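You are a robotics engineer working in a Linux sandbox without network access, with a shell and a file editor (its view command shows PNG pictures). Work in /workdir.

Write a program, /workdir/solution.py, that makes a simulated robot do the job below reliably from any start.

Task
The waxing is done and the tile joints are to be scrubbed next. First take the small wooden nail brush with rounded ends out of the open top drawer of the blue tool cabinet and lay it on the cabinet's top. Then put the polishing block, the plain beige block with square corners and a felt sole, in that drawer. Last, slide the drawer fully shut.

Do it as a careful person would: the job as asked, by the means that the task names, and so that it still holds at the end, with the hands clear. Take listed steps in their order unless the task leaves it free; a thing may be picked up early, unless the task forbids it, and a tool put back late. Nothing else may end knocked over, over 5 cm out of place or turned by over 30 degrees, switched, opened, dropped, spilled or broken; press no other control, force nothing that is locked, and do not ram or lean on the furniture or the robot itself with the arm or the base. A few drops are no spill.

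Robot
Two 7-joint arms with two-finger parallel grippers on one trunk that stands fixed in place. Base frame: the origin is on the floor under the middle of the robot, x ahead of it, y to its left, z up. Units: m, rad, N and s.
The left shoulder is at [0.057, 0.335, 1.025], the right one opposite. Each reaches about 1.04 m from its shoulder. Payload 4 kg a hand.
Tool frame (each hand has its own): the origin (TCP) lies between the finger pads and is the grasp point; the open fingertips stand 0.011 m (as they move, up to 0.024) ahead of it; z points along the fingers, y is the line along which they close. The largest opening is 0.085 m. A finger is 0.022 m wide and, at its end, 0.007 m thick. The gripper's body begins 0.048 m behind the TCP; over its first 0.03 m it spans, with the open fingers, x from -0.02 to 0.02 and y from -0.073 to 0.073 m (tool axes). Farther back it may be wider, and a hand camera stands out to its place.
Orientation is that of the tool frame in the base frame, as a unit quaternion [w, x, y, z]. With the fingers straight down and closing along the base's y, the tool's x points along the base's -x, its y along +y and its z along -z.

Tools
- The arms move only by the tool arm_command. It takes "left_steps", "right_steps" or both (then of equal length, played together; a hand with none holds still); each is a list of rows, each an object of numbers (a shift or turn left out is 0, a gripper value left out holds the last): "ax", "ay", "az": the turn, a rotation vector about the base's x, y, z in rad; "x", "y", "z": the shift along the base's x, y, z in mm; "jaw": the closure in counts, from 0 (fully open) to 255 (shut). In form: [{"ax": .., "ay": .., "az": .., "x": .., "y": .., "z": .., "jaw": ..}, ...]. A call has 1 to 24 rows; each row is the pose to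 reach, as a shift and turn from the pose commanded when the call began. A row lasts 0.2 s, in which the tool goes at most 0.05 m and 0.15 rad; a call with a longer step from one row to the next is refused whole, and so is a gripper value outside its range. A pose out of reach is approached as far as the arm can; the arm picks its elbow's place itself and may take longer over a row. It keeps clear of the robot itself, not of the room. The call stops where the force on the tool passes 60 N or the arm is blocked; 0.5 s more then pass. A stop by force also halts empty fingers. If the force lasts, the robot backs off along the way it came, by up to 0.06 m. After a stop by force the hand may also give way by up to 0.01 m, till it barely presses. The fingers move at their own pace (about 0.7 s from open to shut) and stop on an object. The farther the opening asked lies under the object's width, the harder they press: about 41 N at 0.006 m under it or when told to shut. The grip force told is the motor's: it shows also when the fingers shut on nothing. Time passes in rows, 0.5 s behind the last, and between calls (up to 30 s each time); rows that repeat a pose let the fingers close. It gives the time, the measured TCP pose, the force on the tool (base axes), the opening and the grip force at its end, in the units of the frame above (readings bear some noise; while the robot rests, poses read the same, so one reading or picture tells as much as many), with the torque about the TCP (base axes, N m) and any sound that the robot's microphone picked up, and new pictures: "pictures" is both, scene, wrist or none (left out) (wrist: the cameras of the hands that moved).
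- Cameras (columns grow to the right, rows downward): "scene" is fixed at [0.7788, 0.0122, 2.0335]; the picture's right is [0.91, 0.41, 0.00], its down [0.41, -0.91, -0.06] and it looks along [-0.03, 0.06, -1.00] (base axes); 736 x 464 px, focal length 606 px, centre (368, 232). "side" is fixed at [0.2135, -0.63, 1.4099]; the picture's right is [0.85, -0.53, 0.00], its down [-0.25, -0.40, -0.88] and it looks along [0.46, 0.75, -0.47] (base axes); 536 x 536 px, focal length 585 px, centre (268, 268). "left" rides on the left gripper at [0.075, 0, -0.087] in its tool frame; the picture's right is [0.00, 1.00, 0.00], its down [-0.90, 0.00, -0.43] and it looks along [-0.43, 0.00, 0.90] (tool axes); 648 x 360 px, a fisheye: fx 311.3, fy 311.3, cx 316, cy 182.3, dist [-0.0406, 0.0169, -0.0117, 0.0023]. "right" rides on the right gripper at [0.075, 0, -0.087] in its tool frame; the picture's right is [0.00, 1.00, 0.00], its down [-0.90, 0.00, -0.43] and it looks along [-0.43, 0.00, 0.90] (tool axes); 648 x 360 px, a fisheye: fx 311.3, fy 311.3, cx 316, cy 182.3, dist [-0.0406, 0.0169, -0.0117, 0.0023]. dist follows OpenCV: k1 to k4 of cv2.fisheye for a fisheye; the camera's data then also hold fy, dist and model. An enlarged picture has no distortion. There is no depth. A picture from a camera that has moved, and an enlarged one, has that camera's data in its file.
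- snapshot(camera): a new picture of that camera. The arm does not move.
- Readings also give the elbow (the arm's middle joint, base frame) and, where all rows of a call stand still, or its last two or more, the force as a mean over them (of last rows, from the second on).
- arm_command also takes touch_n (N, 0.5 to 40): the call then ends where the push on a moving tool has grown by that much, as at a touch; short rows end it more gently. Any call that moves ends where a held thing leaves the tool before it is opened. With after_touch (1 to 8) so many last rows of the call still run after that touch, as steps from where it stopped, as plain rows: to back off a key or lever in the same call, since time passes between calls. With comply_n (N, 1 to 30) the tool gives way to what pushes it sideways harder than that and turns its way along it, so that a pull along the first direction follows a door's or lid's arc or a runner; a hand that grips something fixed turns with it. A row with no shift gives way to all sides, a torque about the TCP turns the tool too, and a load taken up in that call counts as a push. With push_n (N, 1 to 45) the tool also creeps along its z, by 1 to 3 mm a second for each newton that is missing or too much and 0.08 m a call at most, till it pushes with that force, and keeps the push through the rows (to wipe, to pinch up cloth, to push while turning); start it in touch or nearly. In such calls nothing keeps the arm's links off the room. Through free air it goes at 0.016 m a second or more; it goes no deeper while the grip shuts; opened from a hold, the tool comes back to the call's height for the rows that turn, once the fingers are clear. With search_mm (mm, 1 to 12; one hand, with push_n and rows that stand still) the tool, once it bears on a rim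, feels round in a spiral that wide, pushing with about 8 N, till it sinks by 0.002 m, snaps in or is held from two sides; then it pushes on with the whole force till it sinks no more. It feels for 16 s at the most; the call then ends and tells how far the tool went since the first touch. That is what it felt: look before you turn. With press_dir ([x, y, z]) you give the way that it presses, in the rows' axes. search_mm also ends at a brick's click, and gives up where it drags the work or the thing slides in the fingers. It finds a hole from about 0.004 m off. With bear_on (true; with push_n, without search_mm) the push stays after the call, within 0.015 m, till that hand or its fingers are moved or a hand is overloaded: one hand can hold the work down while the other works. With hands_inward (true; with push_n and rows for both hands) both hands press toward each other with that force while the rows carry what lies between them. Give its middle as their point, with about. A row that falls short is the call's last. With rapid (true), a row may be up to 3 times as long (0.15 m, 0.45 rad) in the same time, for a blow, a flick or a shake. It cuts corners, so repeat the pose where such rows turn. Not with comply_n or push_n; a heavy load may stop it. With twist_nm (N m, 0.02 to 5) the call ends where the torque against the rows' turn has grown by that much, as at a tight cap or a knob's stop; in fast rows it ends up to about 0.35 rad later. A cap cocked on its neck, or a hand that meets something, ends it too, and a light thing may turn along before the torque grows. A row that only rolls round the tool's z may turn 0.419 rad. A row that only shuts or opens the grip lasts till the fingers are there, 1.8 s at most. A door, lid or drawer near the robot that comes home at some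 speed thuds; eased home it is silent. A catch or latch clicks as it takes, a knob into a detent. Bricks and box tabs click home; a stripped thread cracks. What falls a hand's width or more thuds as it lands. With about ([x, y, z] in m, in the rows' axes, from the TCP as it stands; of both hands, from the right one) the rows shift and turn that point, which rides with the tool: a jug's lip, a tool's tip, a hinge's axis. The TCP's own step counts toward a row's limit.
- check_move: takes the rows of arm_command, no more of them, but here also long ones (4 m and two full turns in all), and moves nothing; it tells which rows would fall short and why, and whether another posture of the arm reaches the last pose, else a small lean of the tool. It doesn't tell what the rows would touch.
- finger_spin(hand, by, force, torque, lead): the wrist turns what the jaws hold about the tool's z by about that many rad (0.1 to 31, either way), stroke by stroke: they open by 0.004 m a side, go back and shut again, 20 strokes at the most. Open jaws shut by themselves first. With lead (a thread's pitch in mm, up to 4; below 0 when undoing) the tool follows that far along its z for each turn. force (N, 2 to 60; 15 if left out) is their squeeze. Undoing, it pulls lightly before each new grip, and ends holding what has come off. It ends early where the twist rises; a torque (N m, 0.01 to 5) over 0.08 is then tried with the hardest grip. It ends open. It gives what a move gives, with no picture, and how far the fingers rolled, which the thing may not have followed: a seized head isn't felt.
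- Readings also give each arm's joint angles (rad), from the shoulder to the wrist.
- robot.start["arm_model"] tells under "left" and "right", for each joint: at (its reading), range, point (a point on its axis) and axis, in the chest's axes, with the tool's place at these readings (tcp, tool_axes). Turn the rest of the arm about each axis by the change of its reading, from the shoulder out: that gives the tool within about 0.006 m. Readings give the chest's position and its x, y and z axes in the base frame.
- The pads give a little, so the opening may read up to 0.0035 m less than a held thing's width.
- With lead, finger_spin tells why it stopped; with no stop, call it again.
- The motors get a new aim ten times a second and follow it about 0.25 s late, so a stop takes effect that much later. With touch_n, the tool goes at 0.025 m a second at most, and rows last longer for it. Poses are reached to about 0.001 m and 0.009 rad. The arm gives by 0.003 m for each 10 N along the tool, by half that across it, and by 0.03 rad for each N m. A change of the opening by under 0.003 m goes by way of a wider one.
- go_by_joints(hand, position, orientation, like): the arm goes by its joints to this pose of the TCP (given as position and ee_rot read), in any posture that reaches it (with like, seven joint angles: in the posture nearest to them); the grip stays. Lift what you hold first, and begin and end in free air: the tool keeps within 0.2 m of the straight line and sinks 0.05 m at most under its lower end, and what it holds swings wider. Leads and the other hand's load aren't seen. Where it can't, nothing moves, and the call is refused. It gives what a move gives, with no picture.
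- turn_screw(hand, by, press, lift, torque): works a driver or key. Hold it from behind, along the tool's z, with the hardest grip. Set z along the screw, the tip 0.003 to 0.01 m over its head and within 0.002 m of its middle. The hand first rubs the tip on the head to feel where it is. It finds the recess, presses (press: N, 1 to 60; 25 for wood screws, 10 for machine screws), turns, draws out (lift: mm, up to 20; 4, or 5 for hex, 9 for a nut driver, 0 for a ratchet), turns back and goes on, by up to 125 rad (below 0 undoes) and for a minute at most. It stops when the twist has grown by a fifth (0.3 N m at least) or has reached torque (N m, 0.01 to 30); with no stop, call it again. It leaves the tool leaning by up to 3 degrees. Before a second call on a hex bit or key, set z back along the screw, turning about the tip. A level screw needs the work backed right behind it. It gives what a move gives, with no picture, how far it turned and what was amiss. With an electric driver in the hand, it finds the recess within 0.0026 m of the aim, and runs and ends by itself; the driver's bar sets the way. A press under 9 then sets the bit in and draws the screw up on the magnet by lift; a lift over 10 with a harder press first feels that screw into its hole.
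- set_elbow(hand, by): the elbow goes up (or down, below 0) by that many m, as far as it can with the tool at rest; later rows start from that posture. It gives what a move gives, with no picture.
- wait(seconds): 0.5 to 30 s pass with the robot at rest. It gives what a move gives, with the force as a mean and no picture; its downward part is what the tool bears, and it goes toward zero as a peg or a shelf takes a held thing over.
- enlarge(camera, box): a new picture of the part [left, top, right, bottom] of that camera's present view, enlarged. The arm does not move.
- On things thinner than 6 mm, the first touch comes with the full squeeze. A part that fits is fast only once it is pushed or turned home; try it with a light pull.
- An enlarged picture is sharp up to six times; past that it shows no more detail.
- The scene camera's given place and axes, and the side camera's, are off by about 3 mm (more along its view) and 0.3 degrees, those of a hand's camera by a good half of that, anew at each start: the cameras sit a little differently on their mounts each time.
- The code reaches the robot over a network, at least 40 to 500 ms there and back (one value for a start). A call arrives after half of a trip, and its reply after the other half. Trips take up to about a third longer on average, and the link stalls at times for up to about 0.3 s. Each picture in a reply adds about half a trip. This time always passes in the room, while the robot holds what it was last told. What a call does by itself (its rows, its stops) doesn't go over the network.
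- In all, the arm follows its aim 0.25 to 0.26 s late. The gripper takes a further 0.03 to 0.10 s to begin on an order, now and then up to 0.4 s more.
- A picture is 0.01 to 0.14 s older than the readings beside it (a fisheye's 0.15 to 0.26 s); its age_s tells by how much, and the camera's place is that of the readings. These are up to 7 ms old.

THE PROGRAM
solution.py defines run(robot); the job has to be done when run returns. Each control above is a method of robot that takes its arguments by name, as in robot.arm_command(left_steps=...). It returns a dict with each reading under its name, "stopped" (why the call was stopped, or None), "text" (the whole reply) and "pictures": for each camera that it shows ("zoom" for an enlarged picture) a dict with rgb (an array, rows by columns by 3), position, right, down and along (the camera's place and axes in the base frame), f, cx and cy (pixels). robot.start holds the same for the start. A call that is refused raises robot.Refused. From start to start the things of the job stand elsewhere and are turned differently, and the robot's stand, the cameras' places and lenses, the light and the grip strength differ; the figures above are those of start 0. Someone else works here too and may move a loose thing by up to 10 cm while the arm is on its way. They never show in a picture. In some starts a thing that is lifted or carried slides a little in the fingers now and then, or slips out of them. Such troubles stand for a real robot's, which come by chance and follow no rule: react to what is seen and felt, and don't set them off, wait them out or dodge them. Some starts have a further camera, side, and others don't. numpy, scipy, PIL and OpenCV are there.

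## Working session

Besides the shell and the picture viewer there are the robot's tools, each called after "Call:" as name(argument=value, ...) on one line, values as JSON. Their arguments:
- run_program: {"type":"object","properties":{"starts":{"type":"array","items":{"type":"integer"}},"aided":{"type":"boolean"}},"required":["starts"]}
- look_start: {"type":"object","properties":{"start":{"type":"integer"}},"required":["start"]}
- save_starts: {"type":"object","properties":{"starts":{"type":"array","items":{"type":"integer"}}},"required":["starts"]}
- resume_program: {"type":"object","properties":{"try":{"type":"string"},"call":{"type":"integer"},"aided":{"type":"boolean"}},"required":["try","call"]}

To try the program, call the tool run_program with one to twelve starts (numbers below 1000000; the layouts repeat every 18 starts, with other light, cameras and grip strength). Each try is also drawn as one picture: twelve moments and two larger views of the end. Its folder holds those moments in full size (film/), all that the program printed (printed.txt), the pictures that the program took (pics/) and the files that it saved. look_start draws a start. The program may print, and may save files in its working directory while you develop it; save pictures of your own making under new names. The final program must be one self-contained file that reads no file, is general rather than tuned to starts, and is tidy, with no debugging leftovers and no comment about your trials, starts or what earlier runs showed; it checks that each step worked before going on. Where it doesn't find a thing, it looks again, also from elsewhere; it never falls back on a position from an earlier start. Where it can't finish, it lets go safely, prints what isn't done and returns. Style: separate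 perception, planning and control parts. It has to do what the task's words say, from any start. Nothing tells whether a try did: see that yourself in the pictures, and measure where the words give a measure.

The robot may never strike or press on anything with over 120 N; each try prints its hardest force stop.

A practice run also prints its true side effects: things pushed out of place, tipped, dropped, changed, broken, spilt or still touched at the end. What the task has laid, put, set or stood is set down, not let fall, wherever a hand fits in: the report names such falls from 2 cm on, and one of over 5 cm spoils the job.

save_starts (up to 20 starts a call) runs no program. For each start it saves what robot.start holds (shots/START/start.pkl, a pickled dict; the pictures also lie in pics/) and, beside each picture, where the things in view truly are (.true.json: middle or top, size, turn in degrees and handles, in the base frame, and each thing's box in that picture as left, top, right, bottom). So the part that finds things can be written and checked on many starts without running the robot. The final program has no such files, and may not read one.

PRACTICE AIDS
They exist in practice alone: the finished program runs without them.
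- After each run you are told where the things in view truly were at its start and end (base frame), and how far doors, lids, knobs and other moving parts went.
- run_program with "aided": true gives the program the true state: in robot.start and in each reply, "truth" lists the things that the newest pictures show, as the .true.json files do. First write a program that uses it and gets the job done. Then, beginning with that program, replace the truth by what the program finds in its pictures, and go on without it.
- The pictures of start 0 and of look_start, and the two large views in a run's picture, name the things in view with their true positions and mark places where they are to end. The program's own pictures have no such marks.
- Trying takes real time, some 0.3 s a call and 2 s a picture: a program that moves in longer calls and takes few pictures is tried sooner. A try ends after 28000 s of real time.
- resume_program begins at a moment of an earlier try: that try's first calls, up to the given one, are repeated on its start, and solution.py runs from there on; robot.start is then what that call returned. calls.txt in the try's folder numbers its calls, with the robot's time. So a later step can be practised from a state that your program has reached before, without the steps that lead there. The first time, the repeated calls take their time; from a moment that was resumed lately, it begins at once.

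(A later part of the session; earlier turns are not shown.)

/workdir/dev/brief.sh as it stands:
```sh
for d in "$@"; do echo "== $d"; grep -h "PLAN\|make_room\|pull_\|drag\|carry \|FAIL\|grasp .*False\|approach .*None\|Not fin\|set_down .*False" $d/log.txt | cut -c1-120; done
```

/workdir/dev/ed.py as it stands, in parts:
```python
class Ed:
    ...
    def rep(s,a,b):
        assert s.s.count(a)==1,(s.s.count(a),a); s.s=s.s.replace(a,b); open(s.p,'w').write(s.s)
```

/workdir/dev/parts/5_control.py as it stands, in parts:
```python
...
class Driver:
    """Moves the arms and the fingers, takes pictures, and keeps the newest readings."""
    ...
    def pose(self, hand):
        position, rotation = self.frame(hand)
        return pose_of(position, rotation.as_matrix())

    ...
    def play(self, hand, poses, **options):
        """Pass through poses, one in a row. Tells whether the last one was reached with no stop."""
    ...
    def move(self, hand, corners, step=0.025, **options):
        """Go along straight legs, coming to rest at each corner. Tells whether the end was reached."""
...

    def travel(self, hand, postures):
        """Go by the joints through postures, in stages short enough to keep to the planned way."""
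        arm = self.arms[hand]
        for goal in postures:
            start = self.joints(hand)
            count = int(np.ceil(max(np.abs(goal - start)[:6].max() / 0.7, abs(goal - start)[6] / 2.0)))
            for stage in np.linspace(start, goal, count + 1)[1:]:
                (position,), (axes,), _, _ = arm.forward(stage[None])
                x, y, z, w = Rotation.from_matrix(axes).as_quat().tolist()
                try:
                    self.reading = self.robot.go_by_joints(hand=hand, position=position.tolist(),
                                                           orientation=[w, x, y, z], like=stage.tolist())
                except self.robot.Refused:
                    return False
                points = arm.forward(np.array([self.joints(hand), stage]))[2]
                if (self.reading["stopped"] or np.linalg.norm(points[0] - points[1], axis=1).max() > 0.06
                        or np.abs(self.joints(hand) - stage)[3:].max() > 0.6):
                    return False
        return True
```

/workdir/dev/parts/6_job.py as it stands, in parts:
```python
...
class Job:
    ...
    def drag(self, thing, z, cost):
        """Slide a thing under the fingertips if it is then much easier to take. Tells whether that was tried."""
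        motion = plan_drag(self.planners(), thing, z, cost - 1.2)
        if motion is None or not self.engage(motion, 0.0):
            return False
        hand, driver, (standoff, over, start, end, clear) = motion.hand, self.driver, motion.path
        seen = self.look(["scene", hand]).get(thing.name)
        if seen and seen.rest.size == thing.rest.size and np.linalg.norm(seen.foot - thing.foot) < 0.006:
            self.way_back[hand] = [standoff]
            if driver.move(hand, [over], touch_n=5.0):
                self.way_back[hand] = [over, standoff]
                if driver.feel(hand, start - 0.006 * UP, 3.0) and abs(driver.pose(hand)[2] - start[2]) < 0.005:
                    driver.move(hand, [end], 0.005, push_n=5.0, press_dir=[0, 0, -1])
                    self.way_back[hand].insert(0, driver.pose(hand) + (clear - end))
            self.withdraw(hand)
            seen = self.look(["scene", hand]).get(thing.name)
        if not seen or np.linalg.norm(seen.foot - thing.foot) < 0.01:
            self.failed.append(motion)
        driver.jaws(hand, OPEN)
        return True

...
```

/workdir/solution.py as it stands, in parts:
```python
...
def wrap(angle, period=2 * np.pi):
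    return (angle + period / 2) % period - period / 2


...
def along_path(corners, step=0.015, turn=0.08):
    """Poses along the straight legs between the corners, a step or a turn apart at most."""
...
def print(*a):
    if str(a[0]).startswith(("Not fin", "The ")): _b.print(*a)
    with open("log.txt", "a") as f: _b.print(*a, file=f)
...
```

```bash
cd /workdir; sh dev/brief.sh runs/028_start247 runs/028_start248 runs/028_start250; cat runs/028_*/printed.txt | head -20
```

```text
== runs/028_start247
[48] PLAN 4.3s left c0.5 yaw-58 sk0 t38 r0 ah5 z29 o71 -> [ 0.802 -0.014  0.989 -0.44 ]
[87] approach 1s -> None
[89] PLAN 14.3s right c2.8 yaw-43 sk20 t53 r0 ah31 z26 o71 -> [ 0.74  -0.033  0.986  0.056]
[166] carry 0s -> True
[172] PLAN 1.6s left c2.0 yaw-56 sk20 t38 r-9 ah5 z31 o85 -> [ 0.608  0.061  0.883 -0.464]
[229] carry 0s -> True
== runs/028_start248
[37] PLAN 4.9s left c1.3 yaw-25 sk10 t38 r0 ah5 z29 o71 -> [ 0.765 -0.062  0.989 -0.509]
[68] approach 4s -> None
[70] PLAN 21.5s left c5.5 yaw-15 sk20 t45 r9 ah41 z31 o71 -> [ 0.742 -0.033  0.991 -0.858]
[70] PLAN 8.5s left c1.5 yaw-25 sk10 t45 r0 ah6 z28 o71 -> [ 0.763 -0.078  0.988 -0.176]
[70] PLAN 4.1s left c0.7 yaw-35 sk-0 t38 r0 ah5 z29 o71 -> [ 0.777 -0.062  0.989 -0.502]
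[70] PLAN 4.4s left c1.0 yaw-35 sk0 t38 r0 ah5 z29 o61 -> [ 0.765 -0.062  0.989 -0.509]
[122] pull_drawer 0s -> True
[122] make_room 17s -> True
[124] PLAN 4.2s left c0.7 yaw-36 sk0 t38 r0 ah5 z29 o71 -> [ 0.777 -0.062  0.989 -0.502]
[168] carry 0s -> True
[172] PLAN 1.8s left c1.2 yaw-17 sk-20 t53 r0 ah18 z25 o85 -> [ 0.597 -0.01   0.877 -0.566]
[215] carry 0s -> True
== runs/028_start250
[37] PLAN 3.4s left c0.9 yaw-33 sk-10 t45 r0 ah6 z28 o71 -> [ 0.757 -0.01   0.988 -1.251]
[84] carry 0s -> True
[87] PLAN 1.3s left c4.8 yaw-40 sk30 t53 r9 ah6 z29 o85 -> [ 0.604 -0.057  0.881 -0.625]
[87] make_room 0s -> False
[108] drag 10s -> True
[109] PLAN 0.8s NONE
[109] make_room 0s -> False
    PLAY FAILED miss [  0.396  -0.445 -31.599] None open 0.0 F[1.6, -0.2, 2.7] q[ 0.443  0.977  0.075  1.091 -0.021 -0.0
[140] drag 3s -> True
[141] PLAN 1.4s left c9.2 yaw-39 sk30 t60 r18 ah18 z32 o85 -> [ 0.611 -0.031  0.885 -0.945]
[141] make_room 0s -> False
    PLAY FAILED miss [-1.5 -0.7 -7.3] None open 0.0 F[-0.1, -0.1, -0.4] q[ 0.433  0.787  0.103  1.347 -0.044 -0.11  -0.0
[180] drag 17s -> True
[181] PLAN 2.4s left c1.6 yaw-57 sk10 t60 r0 ah7 z24 o85 -> [ 0.617 -0.04   0.876 -0.945]
[222] carry 0s -> True
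```

View /workdir/runs/028_start250/film.png

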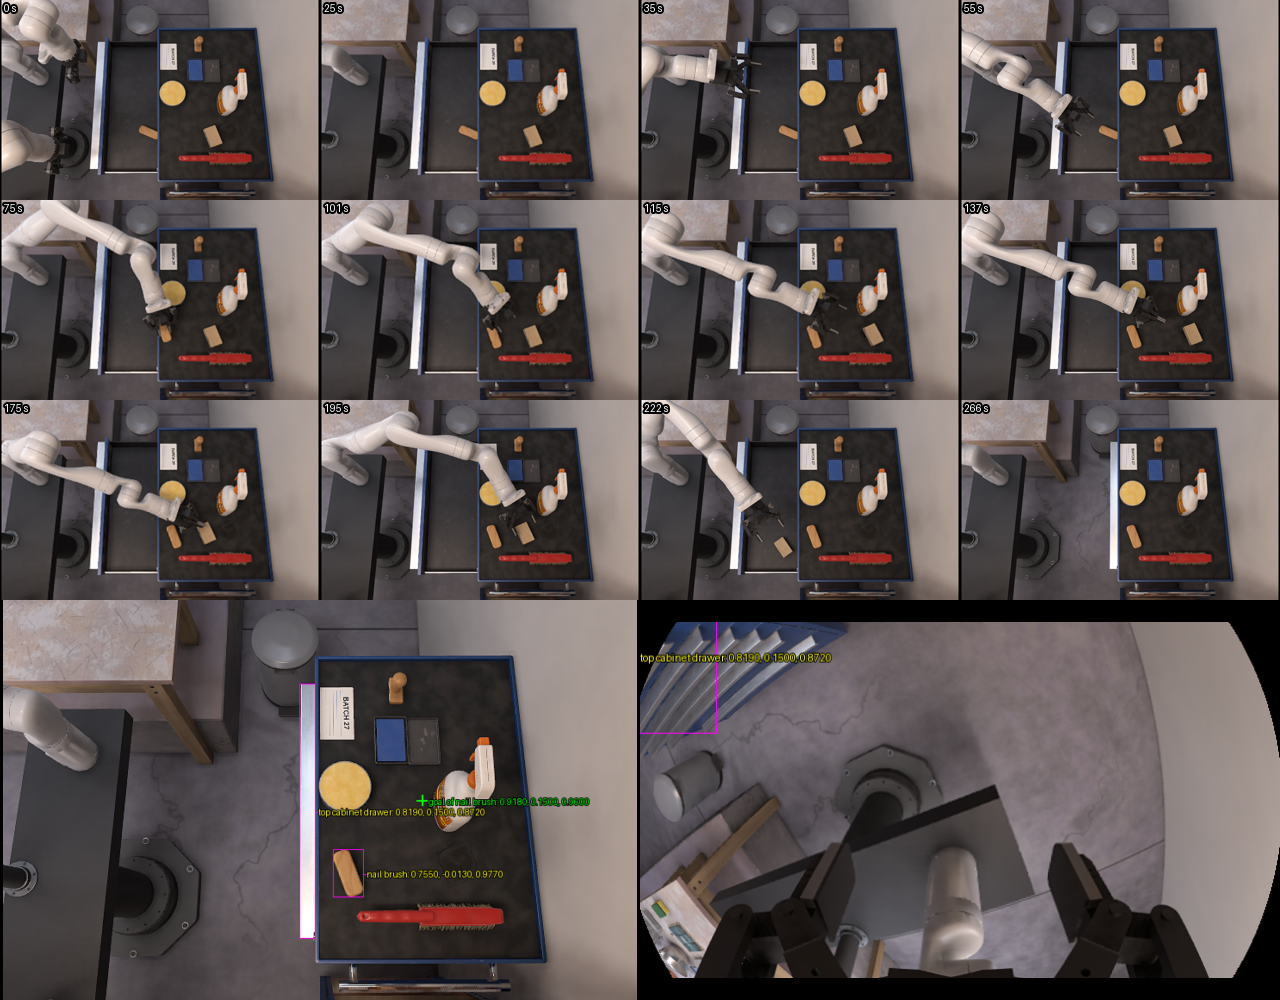

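```bash
cd /workdir; sed -n '/\[84\] carry/,/\[181\] PLAN/p' runs/028_start250/log.txt | cut -c1-220; grep -n "push_n" runs/028_start250/calls.txt | cut -c1-250
```

```text
[84] carry 0s -> True
[86] look7 0.3s ['N0 [-0.162 -0.164  0.96 ] yaw-70.8 q1.00 ERR(0.3,-1.1,0.2)', 'P0 [-0.003 -0.162  0.96 ] yaw109.6 q0.98 ERR(-0.4,-0.2,-0.4)'] {}
[87] look8 0.3s ['N0 [-0.162 -0.164  0.96 ] yaw-70.8 q1.00 ERR(0.3,-1.2,0.2)', 'P0 [-0.004 -0.162  0.96 ] yaw109.5 q0.98 ERR(-0.4,-0.2,-0.5)'] {}
[87] PLAN 1.3s left c4.8 yaw-40 sk30 t53 r9 ah6 z29 o85 -> [ 0.604 -0.057  0.881 -0.625]
[87] make_room 0s -> False
    jaws left 0.000 -> 0.0 F[0.1, 0.5, -0.7] grip 18.6
[105] look9 0.7s ['N0 [-0.162 -0.164  0.96 ] yaw-70.5 q1.00 ERR(0.3,-1.3,0.5)', 'P0 [ 0.08  -0.155  0.96 ] yaw114.5 q1.00 ERR(-0.4,0.1,0.5)'] {}
    jaws left 0.085 -> 0.0847 F[0.9, 0.7, -0.2] grip 0.0
[108] drag 10s -> True
[109] look10 0.3s ['N0 [-0.162 -0.164  0.96 ] yaw-71.0 q1.00 ERR(0.0,-1.4,0.0)', 'P0 [ 0.081 -0.155  0.96 ] yaw114.4 q1.00 ERR(-0.4,0.1,0.4)'] {}
[109] PLAN 0.8s NONE
[109] make_room 0s -> False
    jaws left 0.000 -> 0.0 F[-0.1, -0.3, -0.2] grip 18.9
[118] look11 0.3s ['N0 [-0.162 -0.164  0.96 ] yaw-70.5 q1.00 ERR(0.2,-1.3,0.5)', 'P0 [ 0.081 -0.155  0.96 ] yaw114.4 q1.00 ERR(-0.0,0.1,0.4)'] {}
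    feel True miss [ 0.242 -0.562  6.401] F[0.1, 0.5, 1.4] stopped in row 12 (left hand): touch open 0.0 
    PLAY FAILED miss [  0.396  -0.445 -31.599] None open 0.0 F[1.6, -0.2, 2.7] q[ 0.443  0.977  0.075  1.091 -0.021 -0.065 -0.052] {}
[138] look12 0.3s ['N0 [-0.163 -0.164  0.96 ] yaw-69.3 q1.00 ERR(0.3,-1.4,0.7)', 'P0 [ 0.079 -0.153  0.96 ] yaw110.6 q1.00 ERR(-0.1,0.0,0.6)'] {}
    jaws left 0.085 -> 0.0853 F[-0.5, 0.9, 0.2] grip 0.0
[140] drag 3s -> True
[141] look13 0.5s ['N0 [-0.163 -0.164  0.96 ] yaw-69.2 q1.00 ERR(0.1,-1.7,0.8)', 'P0 [ 0.079 -0.153  0.96 ] yaw110.5 q1.00 ERR(-0.1,0.0,0.5)'] {'bottle': [0.127, 0.051, 20]}
[141] PLAN 1.4s left c9.2 yaw-39 sk30 t60 r18 ah18 z32 o85 -> [ 0.611 -0.031  0.885 -0.945]
[141] make_room 0s -> False
    jaws left 0.000 -> 0.0 F[0.1, -0.1, -0.3] grip 14.7
[164] look14 0.2s ['N0 [-0.163 -0.163  0.96 ] yaw-69.7 q1.00 ERR(0.5,-0.9,0.3)', 'P0 [ 0.079 -0.153  0.96 ] yaw110.3 q1.00 ERR(-0.2,0.0,0.3)'] {}
    feel True miss [ 0.635 -0.854  6.601] F[0.8, -0.6, 1.0] stopped in row 12 (left hand): touch open 0.0 
    PLAY FAILED miss [-1.5 -0.7 -7.3] None open 0.0 F[-0.1, -0.1, -0.4] q[ 0.433  0.787  0.103  1.347 -0.044 -0.11  -0.033] {}
[178] look15 0.6s ['N0 [-0.163 -0.164  0.96 ] yaw-69.8 q1.00 ERR(0.2,-1.6,0.2)', 'P0 [-0.035 -0.149  0.96 ] yaw113.3 q0.99 ERR(-0.1,0.1,0.3)'] {}
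    jaws left 0.085 -> 0.0854 F[0.0, 0.6, 0.0] grip 0.1
[180] drag 17s -> True
[181] look16 0.7s ['N0 [-0.164 -0.164  0.96 ] yaw-68.4 q0.75 ERR(-0.4,-1.9,1.6)', 'P0 [-0.035 -0.149  0.96 ] yaw113.2 q0.98 ERR(-0.1,-0.2,0.2)'] {}
[181] PLAN 2.4s left c1.6 yaw-57 sk10 t60 r0 ah7 z24 o85 -> [ 0.617 -0.04   0.876 -0.945]
```

```bash
cd /workdir; sed -n 55,100p runs/028_start250/calls.txt | cut -c1-200; cat dev/resume.py; cat dev/ed.py
```

```text
55 85.5 s wait
56 85.6 s snapshot
57 86.0 s snapshot
58 87.2 s wait
59 87.2 s snapshot
60 100.5 s go_by_joints
61 102.8 s go_by_joints
62 104.1 s arm_command
63 104.2 s snapshot
64 105.3 s wait
65 105.4 s snapshot
66 107.7 s arm_command
67 107.7 s snapshot
68 108.8 s wait
69 108.9 s snapshot
70 114.8 s go_by_joints
71 116.4 s arm_command
72 116.4 s snapshot
73 117.6 s wait
74 117.6 s snapshot
75 125.5 s arm_command
76 128.6 s arm_command
77 132.6 s arm_command
78 133.3 s arm_command
79 134.7 s arm_command
80 136.8 s arm_command
81 136.9 s snapshot
82 138.0 s wait
83 138.1 s snapshot
84 139.9 s arm_command
85 140.0 s snapshot
86 141.1 s wait
87 141.2 s snapshot
88 160.9 s go_by_joints
89 162.3 s arm_command
90 162.3 s snapshot
91 163.5 s wait
92 163.5 s snapshot
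93 166.8 s arm_command
94 169.7 s arm_command
95 175.1 s arm_command
96 175.9 s arm_command
97 176.6 s arm_command
98 176.7 s snapshot
99 177.8 s wait
100 177.8 s snapshot


# ---- dev: resume support ----
_run = run
def run(robot):
    s0 = _pickle.load(open("/workdir/shots/0/start.pkl", "rb"))
    if "arm_model" not in robot.start:
        robot.start["arm_model"] = s0["arm_model"]
    for k in ("chest position", "chest axes"):
        if k not in robot.start: robot.start[k] = robot.wait(seconds=0.5)[k]
    robot.start["pictures"] = {"scene": None}
    def lay(self):
        self.find_cabinet(); self.park_all(); self.survey()
    Job.lay_brush = lay
    _run(robot)
class Ed:
    def __init__(s,p): s.p='/workdir/dev/parts/'+p if not p.startswith('/') else p; s.s=open(s.p).read()
    def rep(s,a,b):
        assert s.s.count(a)==1,(s.s.count(a),a); s.s=s.s.replace(a,b); open(s.p,'w').write(s.s)
```

```bash
cd /workdir; cp -r dev/parts dev/parts_v5; cd dev; python - <<'E'
from ed import Ed
e=Ed('5_control.py')
e.rep('''    def travel(self, hand, postures):''','''    def rub(self, hand, goal, force):
        """Press down where the fingertips touch and, once the force has built up, go to a pose with it."""
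        start = self.pose(hand)
        start[3] = goal[3] + wrap(start[3] - goal[3])
        poses = np.vstack([[start] * 4, along_path([start, goal], 0.0065)[1:]])
        self.play(hand, poses, push_n=force, press_dir=[0, 0, -1])

    def travel(self, hand, postures):''')
e=Ed('6_job.py')
e.rep('''driver.move(hand, [end], 0.005, push_n=5.0, press_dir=[0, 0, -1])''','''driver.rub(hand, end, 5.0)''')
E
cd ..; sh dev/build.sh log; cat dev/resume.py >> solution.py; cat >> solution.py <<'E'
_rub = Driver.rub
def _r(self, hand, goal, force):
    print("    rub from", self.pose(hand), "to", goal); _rub(self, hand, goal, force)
Driver.rub = _r
E
```

```text
(no output)
```

Call:
resume_program(try="028_start250", call=66, aided=true)

```text
start 250: the program ran to its end; ended at 279 s after 103 calls; force stops 0; side effects: none; picture: runs/029_start250/film.png
truly, at the start (base frame, m): nail brush middle [0.65, 0.017, 0.869], turned -23.0 degrees; cabinet top top [0.918, 0.15, 0.96], turned -90.0 degrees; felt polishing block middle [0.915, -0.012, 0.976], turned 110.0 degrees; top cabinet drawer inside top [0.659, 0.15, 0.852], turned -90.0 degrees; top cabinet drawer middle [0.569, 0.15, 0.872], slid to 0.25 (shut 0.0, open 0.375); paste wax tin middle [0.752, 0.17, 0.974], turned 0.0 degrees; batch card middle [0.737, 0.35, 0.96], turned -90.0 degrees
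truly, at the end (base frame, m): nail brush middle [0.756, -0.013, 0.977], turned -71.0 degrees; cabinet top top [0.918, 0.15, 0.96], turned -90.0 degrees; felt polishing block middle [0.874, 0.135, 0.868], turned 159.0 degrees; top cabinet drawer middle [0.819, 0.15, 0.872], slid to -0.0 (shut 0.0, open 0.375)
truly, parts that move: top cabinet drawer slides from 0 (shut) to 375 (open) mm: 250 at the start, -0 to 250 on the way, -0 at the end; degreaser bottle trigger turns from 0 (shut) to 20 (open) degrees: -0 at the start, -0 to -0 on the way, -0 at the end; second cabinet drawer slides from 0 (shut) to 375 (open) mm: 0 at the start, 0 to 0 on the way, 0 at the end; third cabinet drawer slides from 0 (shut) to 375 (open) mm: 0 at the start, 0 to 0 on the way, 0 at the end; fourth cabinet drawer slides from 0 (shut) to 375 (open) mm: 0 at the start, 0 to 0 on the way, 0 at the end
```

```bash
cd /workdir; sed -n '1,/approach/p' runs/029_start250/log.txt | cut -c1-200 | head -40
```

```text
[110] look1 1.5s ['N0 [-0.162 -0.164  0.96 ] yaw108.8 q1.00 ERR(-2.0,4.1,-0.2)', 'P0 [ 0.082 -0.155  0.96 ] yaw114.1 q1.00 ERR(-1.6,4.3,0.1)'] {'hand brush': [-0.008, -0.251, 1], 'card': [-0.18, 0.201
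[131] look2 1.9s ['N0 [-0.161 -0.163  0.96 ] yaw109.1 q1.00 ERR(1.1,-0.5,0.1)', 'P0 [ 0.081 -0.155  0.96 ] yaw114.6 q1.00 ERR(0.1,-0.2,0.6)'] {'tin': [-0.165, 0.021, 0], 'hand brush': [-0.008, -0.25, 
[131] survey Cabinet(x=np.float64(0.9182015700385666), y=np.float64(0.1495968879887933), yaw=np.float64(0.0012412877874498258), out=np.float64(0.2478158697787359)) {'scene': (np.float64(-1.7), np.floa
[134] look3 0.2s ['N0 [-0.161 -0.163  0.96 ] yaw109.3 q1.00 ERR(1.0,-0.6,0.3)', 'P0 [ 0.081 -0.155  0.96 ] yaw114.7 q1.00 ERR(0.0,-0.1,0.7)'] {}
[134] PLAN 0.7s NONE
[134] make_room 0s -> False
    jaws left 0.000 -> 0.0 F[0.3, -0.1, 0.4] grip 18.6
[157] look4 0.3s ['N0 [-0.162 -0.164  0.96 ] yaw109.4 q1.00 ERR(0.5,-1.5,0.4)', 'P0 [ 0.081 -0.155  0.96 ] yaw114.4 q1.00 ERR(0.2,0.0,0.4)'] {}
    feel True miss [ 1.121 -0.434  6.701] F[0.4, -0.1, 1.8] stopped in row 11 (left hand): touch open 0.0 
    rub from [ 0.976 -0.02   1.012 -0.371  1.132 -0.003] to [ 0.862  0.022  1.011 -0.371  1.134  0.   ]
    PLAY FAILED miss [-0.4  0.3 -6.3] None open 0.0 F[0.3, -0.3, -0.4] q[ 0.365  0.822  0.     1.283  0.031 -0.099 -0.026] {}
[175] look5 0.6s ['N0 [-0.162 -0.164  0.96 ] yaw109.1 q0.95 ERR(0.4,-1.6,0.1)', 'P0 [-0.031 -0.114  0.96 ] yaw113.5 q0.98 ERR(0.6,-0.3,0.5)'] {}
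    jaws left 0.085 -> 0.0849 F[-0.1, 0.2, -0.8] grip 0.1
[177] drag 4s -> True
[178] look6 0.2s ['N0 [-0.162 -0.164  0.96 ] yaw109.0 q0.85 ERR(0.4,-1.5,-0.0)', 'P0 [-0.031 -0.114  0.96 ] yaw114.2 q0.99 ERR(0.5,-0.1,1.2)'] {}
[178] PLAN 1.5s left c2.3 yaw-36 sk30 t45 r0 ah17 z26 o85 -> [ 0.608 -0.051  0.878 -0.614]
[186] look7 0.3s ['N0 [-0.162 -0.163  0.96 ] yaw109.2 q0.99 ERR(0.9,-0.9,0.2)', 'P0 [-0.031 -0.113  0.96 ] yaw113.7 q1.00 ERR(0.8,0.1,0.7)'] {}
[190] look8 0.3s ['N0 [-0.162 -0.163  0.96 ] yaw109.3 q1.00 ERR(0.8,-0.8,0.3)', 'P0 [-0.03  -0.114  0.96 ] yaw113.6 q0.96 ERR(1.3,-0.4,0.6)'] {}
[192] approach 1s -> left c2.3 yaw-36 sk30 t45 r0 ah17 z26 o85 -> [ 0.608 -0.051  0.878 -0.614]
```

```bash
cd /workdir; cat dev/parts/1_shapes.py dev/parts/2_body.py
```

```text
"""Take the nail brush out of the tool cabinet's top drawer and lay it on the cabinet,
put the polishing block into that drawer, and slide the drawer shut.

The parts, in order: shapes, the robot's body, perception, planning, control, the job.
Units are m, rad and N; places are in the base frame unless they are called u and v.
"""
import itertools
from dataclasses import dataclass, field, replace

import cv2
import numpy as np
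from scipy.spatial.transform import Rotation

# ======================================================================================
# Shapes
# ======================================================================================

# The cabinet in its own frame: the origin is in the middle of its top, u points the way
# the drawer shuts, v to the left. The drawer's u values hold when it is shut.
MAT_Z, RIM_Z = 0.960, 0.972
MAT_U, MAT_V = 0.221, 0.331
BODY_U, BODY_V = 0.230, 0.340
LINTEL_Z = 0.935
FLOOR_Z, WALL_Z, PANEL_Z = 0.852, 0.917, 0.933
INSIDE_U, INSIDE_V = -0.211, 0.300
PANEL_U, PANEL_V = (-0.230, -0.214), 0.316
PULL_U, PULL_V, PULL_Z = -0.264, 0.290, (0.910, 0.931)
FULLY_OUT = 0.375


def unit(angle):
    """The level unit vector, or vectors, at an angle about z."""
    return np.stack([np.cos(angle), np.sin(angle), np.zeros_like(angle)], -1)


def wrap(angle, period=2 * np.pi):
    return (angle + period / 2) % period - period / 2


def turned(points, angle):
    """Points (..., 3) turned about z."""
    c, s = np.cos(angle), np.sin(angle)
    x, y, z = np.moveaxis(np.asarray(points, float), -1, 0)
    return np.stack(np.broadcast_arrays(c * x - s * y, s * x + c * y, z), -1)


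def lattice(*ranges):
    """All combinations of the given values, one in a row."""
    return np.stack(np.meshgrid(*ranges, indexing="ij"), -1).reshape(-1, len(ranges))


def outline_distance(x, y, half, radius):
    """Signed distance from a rectangle with rounded corners."""
    dx, dy = np.abs(x) - half[0] + radius, np.abs(y) - half[1] + radius
    return np.hypot(np.maximum(dx, 0), np.maximum(dy, 0)) + np.minimum(np.maximum(dx, dy), 0) - radius


@dataclass(frozen=True)
class Box:
    """An upright box. radius rounds its upright edges and bevel its level ones; margin is extra room to leave."""
    name: str
    x: float
    y: float
    yaw: float
    half: tuple
    z: tuple
    radius: float = 0.0
    margin: float = 0.0
    bevel: float = 0.0

    def local(self, points):
        c, s = np.cos(self.yaw).item(), np.sin(self.yaw).item()
        dx, dy = points[..., 0] - float(self.x), points[..., 1] - float(self.y)
        return c * dx + s * dy, c * dy - s * dx, points[..., 2]

    def level_distance(self, points):
        return outline_distance(*self.local(points)[:2], self.half, self.radius)

    def distance(self, points):
        side = self.level_distance(points) + self.bevel
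        up = np.maximum(self.z[0] - points[..., 2], points[..., 2] - self.z[1]) + self.bevel
        return np.hypot(np.maximum(side, 0), np.maximum(up, 0)) + np.minimum(np.maximum(side, up), 0) - self.bevel

    def hides(self, points, eye):
        """Whether the box stands between each point and the eye."""
        enter, leave = 0.0, 1.0
        spans = ((-self.half[0], self.half[0]), (-self.half[1], self.half[1]), self.z)
        for a, b, (low, high) in zip(self.local(points), self.local(eye), spans):
            step = np.where(np.abs(b - a) < 1e-9, 1e-9, b - a)
            first, second = (low - a) / step, (high - a) / step
            enter = np.maximum(enter, np.minimum(first, second))
            leave = np.minimum(leave, np.maximum(first, second))
        return enter < leave


@dataclass(frozen=True)
class Cabinet:
    """Where the cabinet stands and how far its top drawer is out."""
    x: float
    y: float
    yaw: float
    out: float

    def to_base(self, uvz):
        return turned(uvz, self.yaw) + [self.x, self.y, 0]

    def to_local(self, points):
        return turned(np.asarray(points, float) - [self.x, self.y, 0], -self.yaw)

    def box(self, name, u, v, z, margin=0.0):
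        x, y, _ = self.to_base([np.mean(u), np.mean(v), 0])
        return Box(name, x, y, self.yaw, (float(np.ptp(u)) / 2, float(np.ptp(v)) / 2), z, 0.0, margin)

    def body(self):
        across, along, rim = (-BODY_V, BODY_V), (-BODY_U, BODY_U), (LINTEL_Z, RIM_Z)
        return [self.box("mat", (-MAT_U, MAT_U), (-MAT_V, MAT_V), (LINTEL_Z, MAT_Z)),
                self.box("rim", (-BODY_U, -MAT_U), across, rim),
                self.box("rim", (MAT_U, BODY_U), across, rim),
                self.box("rim", along, (-BODY_V, -MAT_V), (0.0, RIM_Z)),
                self.box("rim", along, (MAT_V, BODY_V), (0.0, RIM_Z))]

    def drawer(self):
        front, sides = INSIDE_U - self.out, (INSIDE_U - self.out, -BODY_U + 0.1)
        return [self.box("floor", (front, MAT_U), (-PANEL_V, PANEL_V), (0.8, FLOOR_Z)),
                self.box("wall", sides, (-PANEL_V, -INSIDE_V), (0.8, WALL_Z)),
                self.box("wall", sides, (INSIDE_V, PANEL_V), (0.8, WALL_Z)),
                self.box("panel", (PANEL_U[0] - self.out, front), (-PANEL_V, PANEL_V), (0.8, PANEL_Z)),
                self.box("pull", (PULL_U - self.out, PANEL_U[0] - self.out), (-PULL_V, PULL_V), PULL_Z)]

    def neighbours(self):
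        """The rack, the wall and the work table, which the cabinet stands between."""
        return [self.box("rack", (-0.235, 0.24), (-1.5, -0.435), (0.0, 2.0), 0.015),
                self.box("room wall", (0.25, 1.0), (-2.0, 2.0), (0.0, 3.0), 0.015),
                self.box("table", (-1.9, -0.53), (0.33, 1.1), (0.0, 0.93), 0.01),
                self.box("table things", (-1.9, -0.62), (0.48, 1.1), (0.0, 1.12), 0.01)]


@dataclass(frozen=True)
class Build:
    """A rounded wooden body on a sole of bristles or felt, and the colour cues that these two show."""
    name: str
    size: tuple
    sole_height: float
    sole_inset: float
    radius: float
    bevel: float
    cues: tuple

    def parts(self):
        """The corners of the body and of the sole when the thing stands upright."""
        half, low, high = np.array(self.size[:2]) / 2, self.sole_height, self.size[2]
        body = []
        for z, inset in ((low, self.bevel), (low + self.bevel, 0), (high - self.bevel, 0), (high, self.bevel)):
            for angle in np.radians([0, 30, 60, 90]):
                x, y = half - self.radius + (self.radius - inset) * unit(angle)[:2]
                body += [(a * x, b * y, z) for a in (-1, 1) for b in (-1, 1)]
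        return np.array(body), lattice((-1, 1), (-1, 1), (0, 1)) * [*(half - self.sole_inset), low]


def skin(corners):
    """Points spread over the box round some corners, and for each its share of the area as a normal vector."""
    middle, half = (corners.max(0) + corners.min(0)) / 2, np.ptp(corners, axis=0) / 2
    shares = np.linspace(-0.75, 0.75, 4)
    faces = [np.roll(lattice((-1, 1), shares, shares), axis, 1) for axis in range(3)]
    return middle + np.vstack(faces) * half, np.trunc(np.vstack(faces)) * half.prod() / half / 4


class Rest:
    """One way in which the brush or the block can lie: turned from upright, with its footprint's middle as origin."""

    def __init__(self, build, turn=Rotation.identity()):
        self.build, self.name, self.turn = build, build.name, turn
        self.up = turn.apply([0, 0, 1])
        self.upright = self.up[2] > 0.9
        self.size = tuple((np.abs(turn.as_matrix().round()) @ build.size).tolist())
        self.radius = build.radius if abs(self.up[2]) > 0.9 else build.bevel
        parts = build.parts()
        corners = turn.apply(np.vstack(parts))
        origin = [*(corners.min(0) + corners.max(0))[:2] / 2, corners[:, 2].min()]
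        self.body, self.sole = (turn.apply(part) - origin for part in parts)
        self.skins = [(turn.apply(points[outer]) - origin, turn.apply(areas[outer]))
                      for (points, areas), side in zip(map(skin, parts), (1, -1))
                      for outer in [side * areas[:, 2] >= 0]]

    @property
    def tips_needed(self):
        """How many quarter turns end over end it needs: the brush may lie any way, the block belongs on its sole."""
        return 0 if self.upright or self.name == BRUSH else 1 if self.size[2] == self.build.size[0] else 2

    def rotated(self, axis, degrees):
        return Rest(self.build, Rotation.from_euler(axis, degrees, degrees=True) * self.turn)


def rests(build, *turns):
    return [Rest(build), *(Rest(build).rotated(*turn) for turn in turns)]


BRUSH, BLOCK = "nail brush", "polishing block"
RESTS = {BRUSH: rests(Build(BRUSH, (0.095, 0.036, 0.034), 0.015, 0.004, 0.012, 0.005, ("brown", "bristles")),
                      ("x", 90), ("x", 77), ("x", 180)),
         BLOCK: rests(Build(BLOCK, (0.080, 0.050, 0.032), 0.008, 0.0, 0.003, 0.003, ("beige", "felt")),
                      ("x", 90), ("x", 180), ("y", 90))}


@dataclass(frozen=True)
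class Thing:
    """The brush or the block where it lies; z is the height of what it lies on.

    quality tells from 0 to 1 how well it fits the pictures, extent how much of them it accounts for.
    """
    rest: Rest
    x: float
    y: float
    z: float
    yaw: float
    quality: float = 1.0
    extent: float = 0.0

    @property
    def name(self):
        return self.rest.name

    @property
    def foot(self):
        return np.array([self.x, self.y, self.z])

    @property
    def tipped(self):
        return self.rest.tips_needed > 0

    def box(self):
        length, width, height = self.rest.size
        return Box(self.name, self.x, self.y, self.yaw, (length / 2, width / 2),
                   (self.z, self.z + height), self.rest.radius)


@dataclass(frozen=True)
class Clutter:
    """Something else that stands on the top.

    It shows by a cue over a footprint at some heights, and takes the room of its parts, each
    (offset along it, half size, heights, radius, bevel). One with hulls is then set on their
    outline, from so many tries round a rough place that may be off by the blur.
    """
    name: str
    cue: str
    levels: tuple
    seen_half: tuple
    seen_radius: float
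    parts: tuple
    margin: float = 0.0
    hulls: tuple = ()
    edge_cue: str = ""
    tries: int = 1
    blur: float = 0.0

    def boxes(self, place):
        x, y, yaw = place
        return [Box(self.name, x + offset * np.cos(yaw), y + offset * np.sin(yaw), yaw, half,
                    (MAT_Z + low, MAT_Z + high), radius, self.margin, bevel)
                for offset, half, (low, high), radius, bevel in self.parts]


def oval(half_x, half_y, z):
    return unit(np.linspace(0, 2 * np.pi, 24, endpoint=False)) * [half_x, half_y, 0] + [0, 0, z]


CLUTTER = {item.name: item for item in (
    Clutter("tin", "yellow", (0.027,), (0.052, 0.052), 0.052, ((0, (0.056, 0.056), (0, 0.030), 0.056, 0),)),
    Clutter("hand brush", "red", (0.062,), (0.140, 0.016), 0.004,
            ((0.062, (0.081, 0.019), (0, 0.062), 0.004, 0.003), (-0.025, (0.035, 0.013), (0.045, 0.067), 0.008, 0.009),
             (-0.072, (0.033, 0.013), (0.051, 0.073), 0.008, 0.009),
             (-0.114, (0.029, 0.013), (0.056, 0.078), 0.010, 0.009)), 0.002,
            (lattice((-0.018, 0.140), (-0.017, 0.017), (0.043, 0.058)),
             np.vstack([lattice([-0.137], (-0.009, 0.009), (0.064, 0.074)),
                        lattice([0.0], (-0.009, 0.009), (0.050, 0.064))])),
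            "red", 2, 0.008),
    Clutter("card", "white", (0.0,), (0.063, 0.038), 0.004, ((0, (0.064, 0.039), (0, 0.001), 0.004, 0),)),
    Clutter("ink pad", "blue", (0.012,), (0.047, 0.029), 0.004, ((0, (0.056, 0.110), (0, 0.017), 0.004, 0),)),
    Clutter("bottle", "bottle", (0.005, 0.015), (0.05, 0.03), 0.03,
            ((0, (0.058, 0.034), (0, 0.2), 0.034, 0), (0, (0.07, 0.03), (0.16, 0.275), 0.03, 0)), 0.008,
            (np.vstack([oval(0.056, 0.031, 0.004), oval(0.056, 0.031, 0.11), oval(0.014, 0.014, 0.205)]),),
            "light", 8, 0.04),
    Clutter("stamp", "wood", (0.02, 0.03), (0.030, 0.015), 0.004, ((0, (0.034, 0.020), (0, 0.080), 0.004, 0),),
            0.002))}


@dataclass
class Scene:
    """What is known of the cabinet, and by name of the things and the clutter on it and in it.

    odd marks the cells of the cabinet's grid where something unknown may stand on the top.
    """
    cabinet: Cabinet
    clutter: dict = field(default_factory=dict)
    things: dict = field(default_factory=dict)
    odd: np.ndarray = np.False_

    def loose(self, without=None):
        return ([box for name, place in self.clutter.items() for box in CLUTTER[name].boxes(place)]
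                + [thing.box() for thing in self.things.values() if thing.name != without])

    def boxes(self, without=None):
        return self.cabinet.body() + self.cabinet.drawer() + self.cabinet.neighbours() + self.loose(without)

    def blinds(self, thing):
        """What may stand between a camera and a thing."""
        if thing.z < LINTEL_Z:
            return self.cabinet.body() + self.cabinet.drawer()[1:]
        return [box for box in self.loose(thing.name) if box.z[1] > MAT_Z + 0.02]

    def with_drawer(self, out):
        """The scene after the drawer has been slid to be this far out, with what lies in it."""
        dx, dy, _ = (self.cabinet.out - out) * unit(self.cabinet.yaw)
        things = {name: replace(thing, x=thing.x + dx, y=thing.y + dy) if thing.z < LINTEL_Z else thing
                  for name, thing in self.things.items()}
        return replace(self, cabinet=replace(self.cabinet, out=out), clutter=dict(self.clutter), things=things)


# ======================================================================================
# The robot's body
# ======================================================================================

HANDS = ("left", "right")
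OPEN = 0.085
WRIST_TO_TCP = 0.3095
ARM_REACH = 0.727
TRUNK = [Box("stand", 0.0, 0.0, 0.0, (0.15, 0.43), (0.0, 0.90)),
         Box("mast", -0.02, 0.0, 0.0, (0.04, 0.04), (0.0, 2.0), 0.04, 0.01)]


def tool_axes(poses):
    """Rotation matrices of poses (x, y, z, yaw, tilt, roll).

    Without tilt and roll the fingers point down and the hand camera is on the side that
    yaw points to. Tilt swings the fingers toward that side, roll leans them to its left.
    """
    poses = np.asarray(poses, float)
    angles = poses[..., [3, 5, 4]].reshape(-1, 3) * [1, 1, -1]
    axes = Rotation.from_euler("ZXY", angles).as_matrix() * [1, -1, -1]
    return axes.reshape(poses.shape[:-1] + (3, 3))


def pose_of(position, axes):
    yaw, roll, tilt = Rotation.from_matrix(axes * [1, -1, -1]).as_euler("ZXY")
    return np.array([*position, yaw, -tilt, roll])


def fingertip(opening):
    """How far the fingertips stand ahead of the TCP."""
    return np.sqrt(0.057 ** 2 - (np.asarray(opening) / 2 - 0.0052) ** 2) - 0.0322


def hand_balls(opening):
    """Balls (x, y, z, radius) in the tool frame that fill the fingers, the hand and its fittings."""
    half, tip = opening / 2, float(fingertip(opening))
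    swing = 0.8 * (1 - opening / OPEN) - 0.12
    knuckle = np.array([0.0306 + 0.0317 * np.cos(swing), -0.0836 + 0.0317 * np.sin(swing)])
    outer, inner = np.array([half + 0.0257, tip - 0.051]), np.array([half + 0.009, tip - 0.043])
    balls = []
    for side, face in itertools.product((-1, 1), repeat=2):
        balls += [(0.0075 * face, side * (half + 0.0035), tip - 0.0035, 0.0037),
                  (0.006 * face, side * (half + 0.005), tip - 0.013, 0.005),
                  (0.005 * face, side * (half + 0.0068), tip - 0.026, 0.0068),
                  (0.0125 * face, side * inner[0], inner[1], 0.0075)]
        for y, z in np.linspace(outer, knuckle, 4):
            balls.append((0.0105 * face, side * y, z, 0.009))
    for side in (-1, 1):
        balls += [(0, side * 0.018, -0.068, 0.021), (0, side * 0.035, -0.082, 0.018)]
        balls += [(-0.047, side * 0.009, z, 0.014) for z in (-0.089, -0.109)]
    balls += [(0, 0, z, 0.041) for z in (-0.112, -0.14, -0.17)]
    balls += [(0.08, 0, -0.09, 0.025), (0.05, 0, -0.11, 0.012)]
    balls += [(x, y, -0.152, 0.018) for x in (0.052, 0.078) for y in (-0.032, 0, 0.032)]
    return np.array(balls)


def placed(balls, position, axes):
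    """The centres of balls that ride on the tool, for tool frames (..., 3) and (..., 3, 3)."""
    return position[..., None, :] + balls[..., :3] @ np.swapaxes(axes, -1, -2)


class Arm:
    """The kinematics of one arm, for many postures at once."""

    # Balls along the links: from joint, to joint, how many, radius.
    LINKS = ((1, 3, 8, 0.056), (3, 5, 8, 0.050), (5, 6, 4, 0.045))

    def __init__(self, model, chest, chest_axes):
        to_base = np.array(chest_axes, float)
        self.at = np.array(model["at"])
        self.limits = np.array(model["range"])
        self.points = np.array(model["point"]) @ to_base + chest
        self.axes = np.array(model["axis"]) @ to_base
        self.axes /= np.linalg.norm(self.axes, axis=1, keepdims=True)
        self.tcp = np.array(model["tcp"]) @ to_base + chest
        self.tool = (np.array(model["tool_axes"]) @ to_base).T
        self.cross = np.cross(np.eye(3), self.axes[:, None, :])
        self.shoulder = self.points[1]
        self.radii = np.concatenate([[radius] * count for _, _, count, radius in self.LINKS])
        self.signs = np.sign(self.forward(np.zeros((1, 7)))[3][0, :, 2])

    def forward(self, joints):
        """TCP, tool axes, and each joint's point and axis, for postures (n, 7)."""
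        turn, shift = np.tile(np.eye(3), (len(joints), 1, 1)), np.zeros((len(joints), 3))
        points, axes = [], []
        for k, angle in enumerate((joints - self.at).T):
            points.append(turn @ self.points[k] + shift)
            axes.append(turn @ self.axes[k])
            sin, cos = np.sin(angle)[:, None, None], np.cos(angle)[:, None, None]
            turn = turn @ (np.eye(3) + sin * self.cross[k] + (1 - cos) * (self.cross[k] @ self.cross[k]))
            shift = points[-1] - turn @ self.points[k]
        return turn @ self.tcp + shift, turn @ self.tool, np.stack(points, 1), np.stack(axes, 1)

    def link_balls(self, points):
        """The centres of the balls along the links, from the joints' points."""
        parts = [np.linspace(points[..., a, :], points[..., b, :], count, axis=-2) for a, b, count, _ in self.LINKS]
        return np.concatenate(parts, -2)

    def balls(self, joints, opening):
        """Balls (x, y, z, radius) that fill the whole arm in one posture."""
        tcp, axes, points, _ = self.forward(np.array([joints], float))
        hand = hand_balls(opening)
        centres = np.vstack([self.link_balls(points)[0], placed(hand, tcp[0], axes[0])])
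        return np.column_stack([centres, np.concatenate([self.radii, hand[:, 3]])])

    def hull(self, joints):
        """A few large balls that hold the whole arm in one posture."""
        tcp, axes, points, _ = self.forward(np.array([joints], float))
        hand = np.array([(0, 0, -0.035, 0.08), (0.02, 0, -0.125, 0.095)])
        links = np.column_stack([self.link_balls(points)[0], self.radii])[1::2]
        return np.vstack([links, np.column_stack([placed(hand, tcp[0], axes[0]), hand[:, 3]])])

    def follow(self, joints, position, axes, steps):
        """Bring the tool to its aim by the least joint motion, as the arm does. Gives joints and miss."""
        for step in range(steps + 1):
            tcp, now, points, hinges = self.forward(joints)
            turn = Rotation.from_matrix(axes @ np.swapaxes(now, 1, 2)).as_rotvec()
            error = np.hstack([position - tcp, 0.3 * turn])
            if step == steps:
                return joints, np.linalg.norm(error, axis=1)
            jacobian = np.concatenate([np.cross(hinges, tcp[:, None] - points), 0.3 * hinges], 2)
            normal = np.swapaxes(jacobian, 1, 2) @ jacobian + 2e-5 * np.eye(6)
            change = (jacobian @ np.linalg.solve(normal, error[..., None]))[..., 0]
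            joints = joints + change / np.maximum(1, np.abs(change).max(1, keepdims=True) / 0.5)

    def solve(self, position, axes, swivel):
        """Postures that reach tool frames with the elbow swung out of the upright by swivel."""
        upper, fore = np.linalg.norm(self.points[[3, 5]] - self.points[[1, 3]], axis=1)
        span = position - WRIST_TO_TCP * axes[:, :, 2] - self.shoulder
        length = np.linalg.norm(span, axis=1, keepdims=True)
        ahead = span / length
        along = np.minimum((upper ** 2 - fore ** 2 + length ** 2) / (2 * length), upper - 1e-3)
        left = np.cross([0, 0, 1], ahead)
        left /= np.linalg.norm(left, axis=1, keepdims=True) + 1e-9
        outward = np.cos(swivel)[:, None] * np.cross(ahead, left) + np.sin(swivel)[:, None] * left
        elbow = along * ahead + np.sqrt(upper ** 2 - along ** 2) * outward
        joints = np.zeros((len(position), 7))
        frame = Rotation.identity(len(position))
        for k, link in enumerate((elbow, span - elbow, axes[:, :, 2])):
            x, y, z = frame.inv().apply(link).T
            heading, bend = np.arctan2(y, x), np.arctan2(np.hypot(x, y), z)
            if k != 1:
                back = (np.abs(heading) > 2.3) & (bend < 0.9)
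                heading, bend = np.where(back, wrap(heading + np.pi), heading), np.where(back, -bend, bend)
            joints[:, 2 * k], joints[:, 2 * k + 1] = self.signs[2 * k] * heading, bend
            frame = frame * Rotation.from_euler("ZY", np.column_stack([heading, bend]))
        x, y, _ = frame.inv().apply(-axes[:, :, 0]).T
        joints[:, 6] = self.signs[6] * np.arctan2(y, x)
        return self.follow(joints, position, axes, 4)

    def slack(self, joints):
        """How far postures are from the nearest joint limit or from the stretched arm."""
        room = np.minimum(joints - self.limits[:, 0], self.limits[:, 1] - joints)
        return np.minimum(room.min(-1), joints[..., 3] - 0.2)

    def bearing(self, points):
        """The direction, about z, in which points lie from the shoulder."""
        return np.arctan2(points[..., 1] - self.shoulder[1], points[..., 0] - self.shoulder[0])

    def stretch(self, poses):
        """The distance from the shoulder to where the wrist has to be."""
        wrist = poses[..., :3] - WRIST_TO_TCP * tool_axes(poses)[..., 2]
        return np.linalg.norm(wrist - self.shoulder, axis=-1)
```

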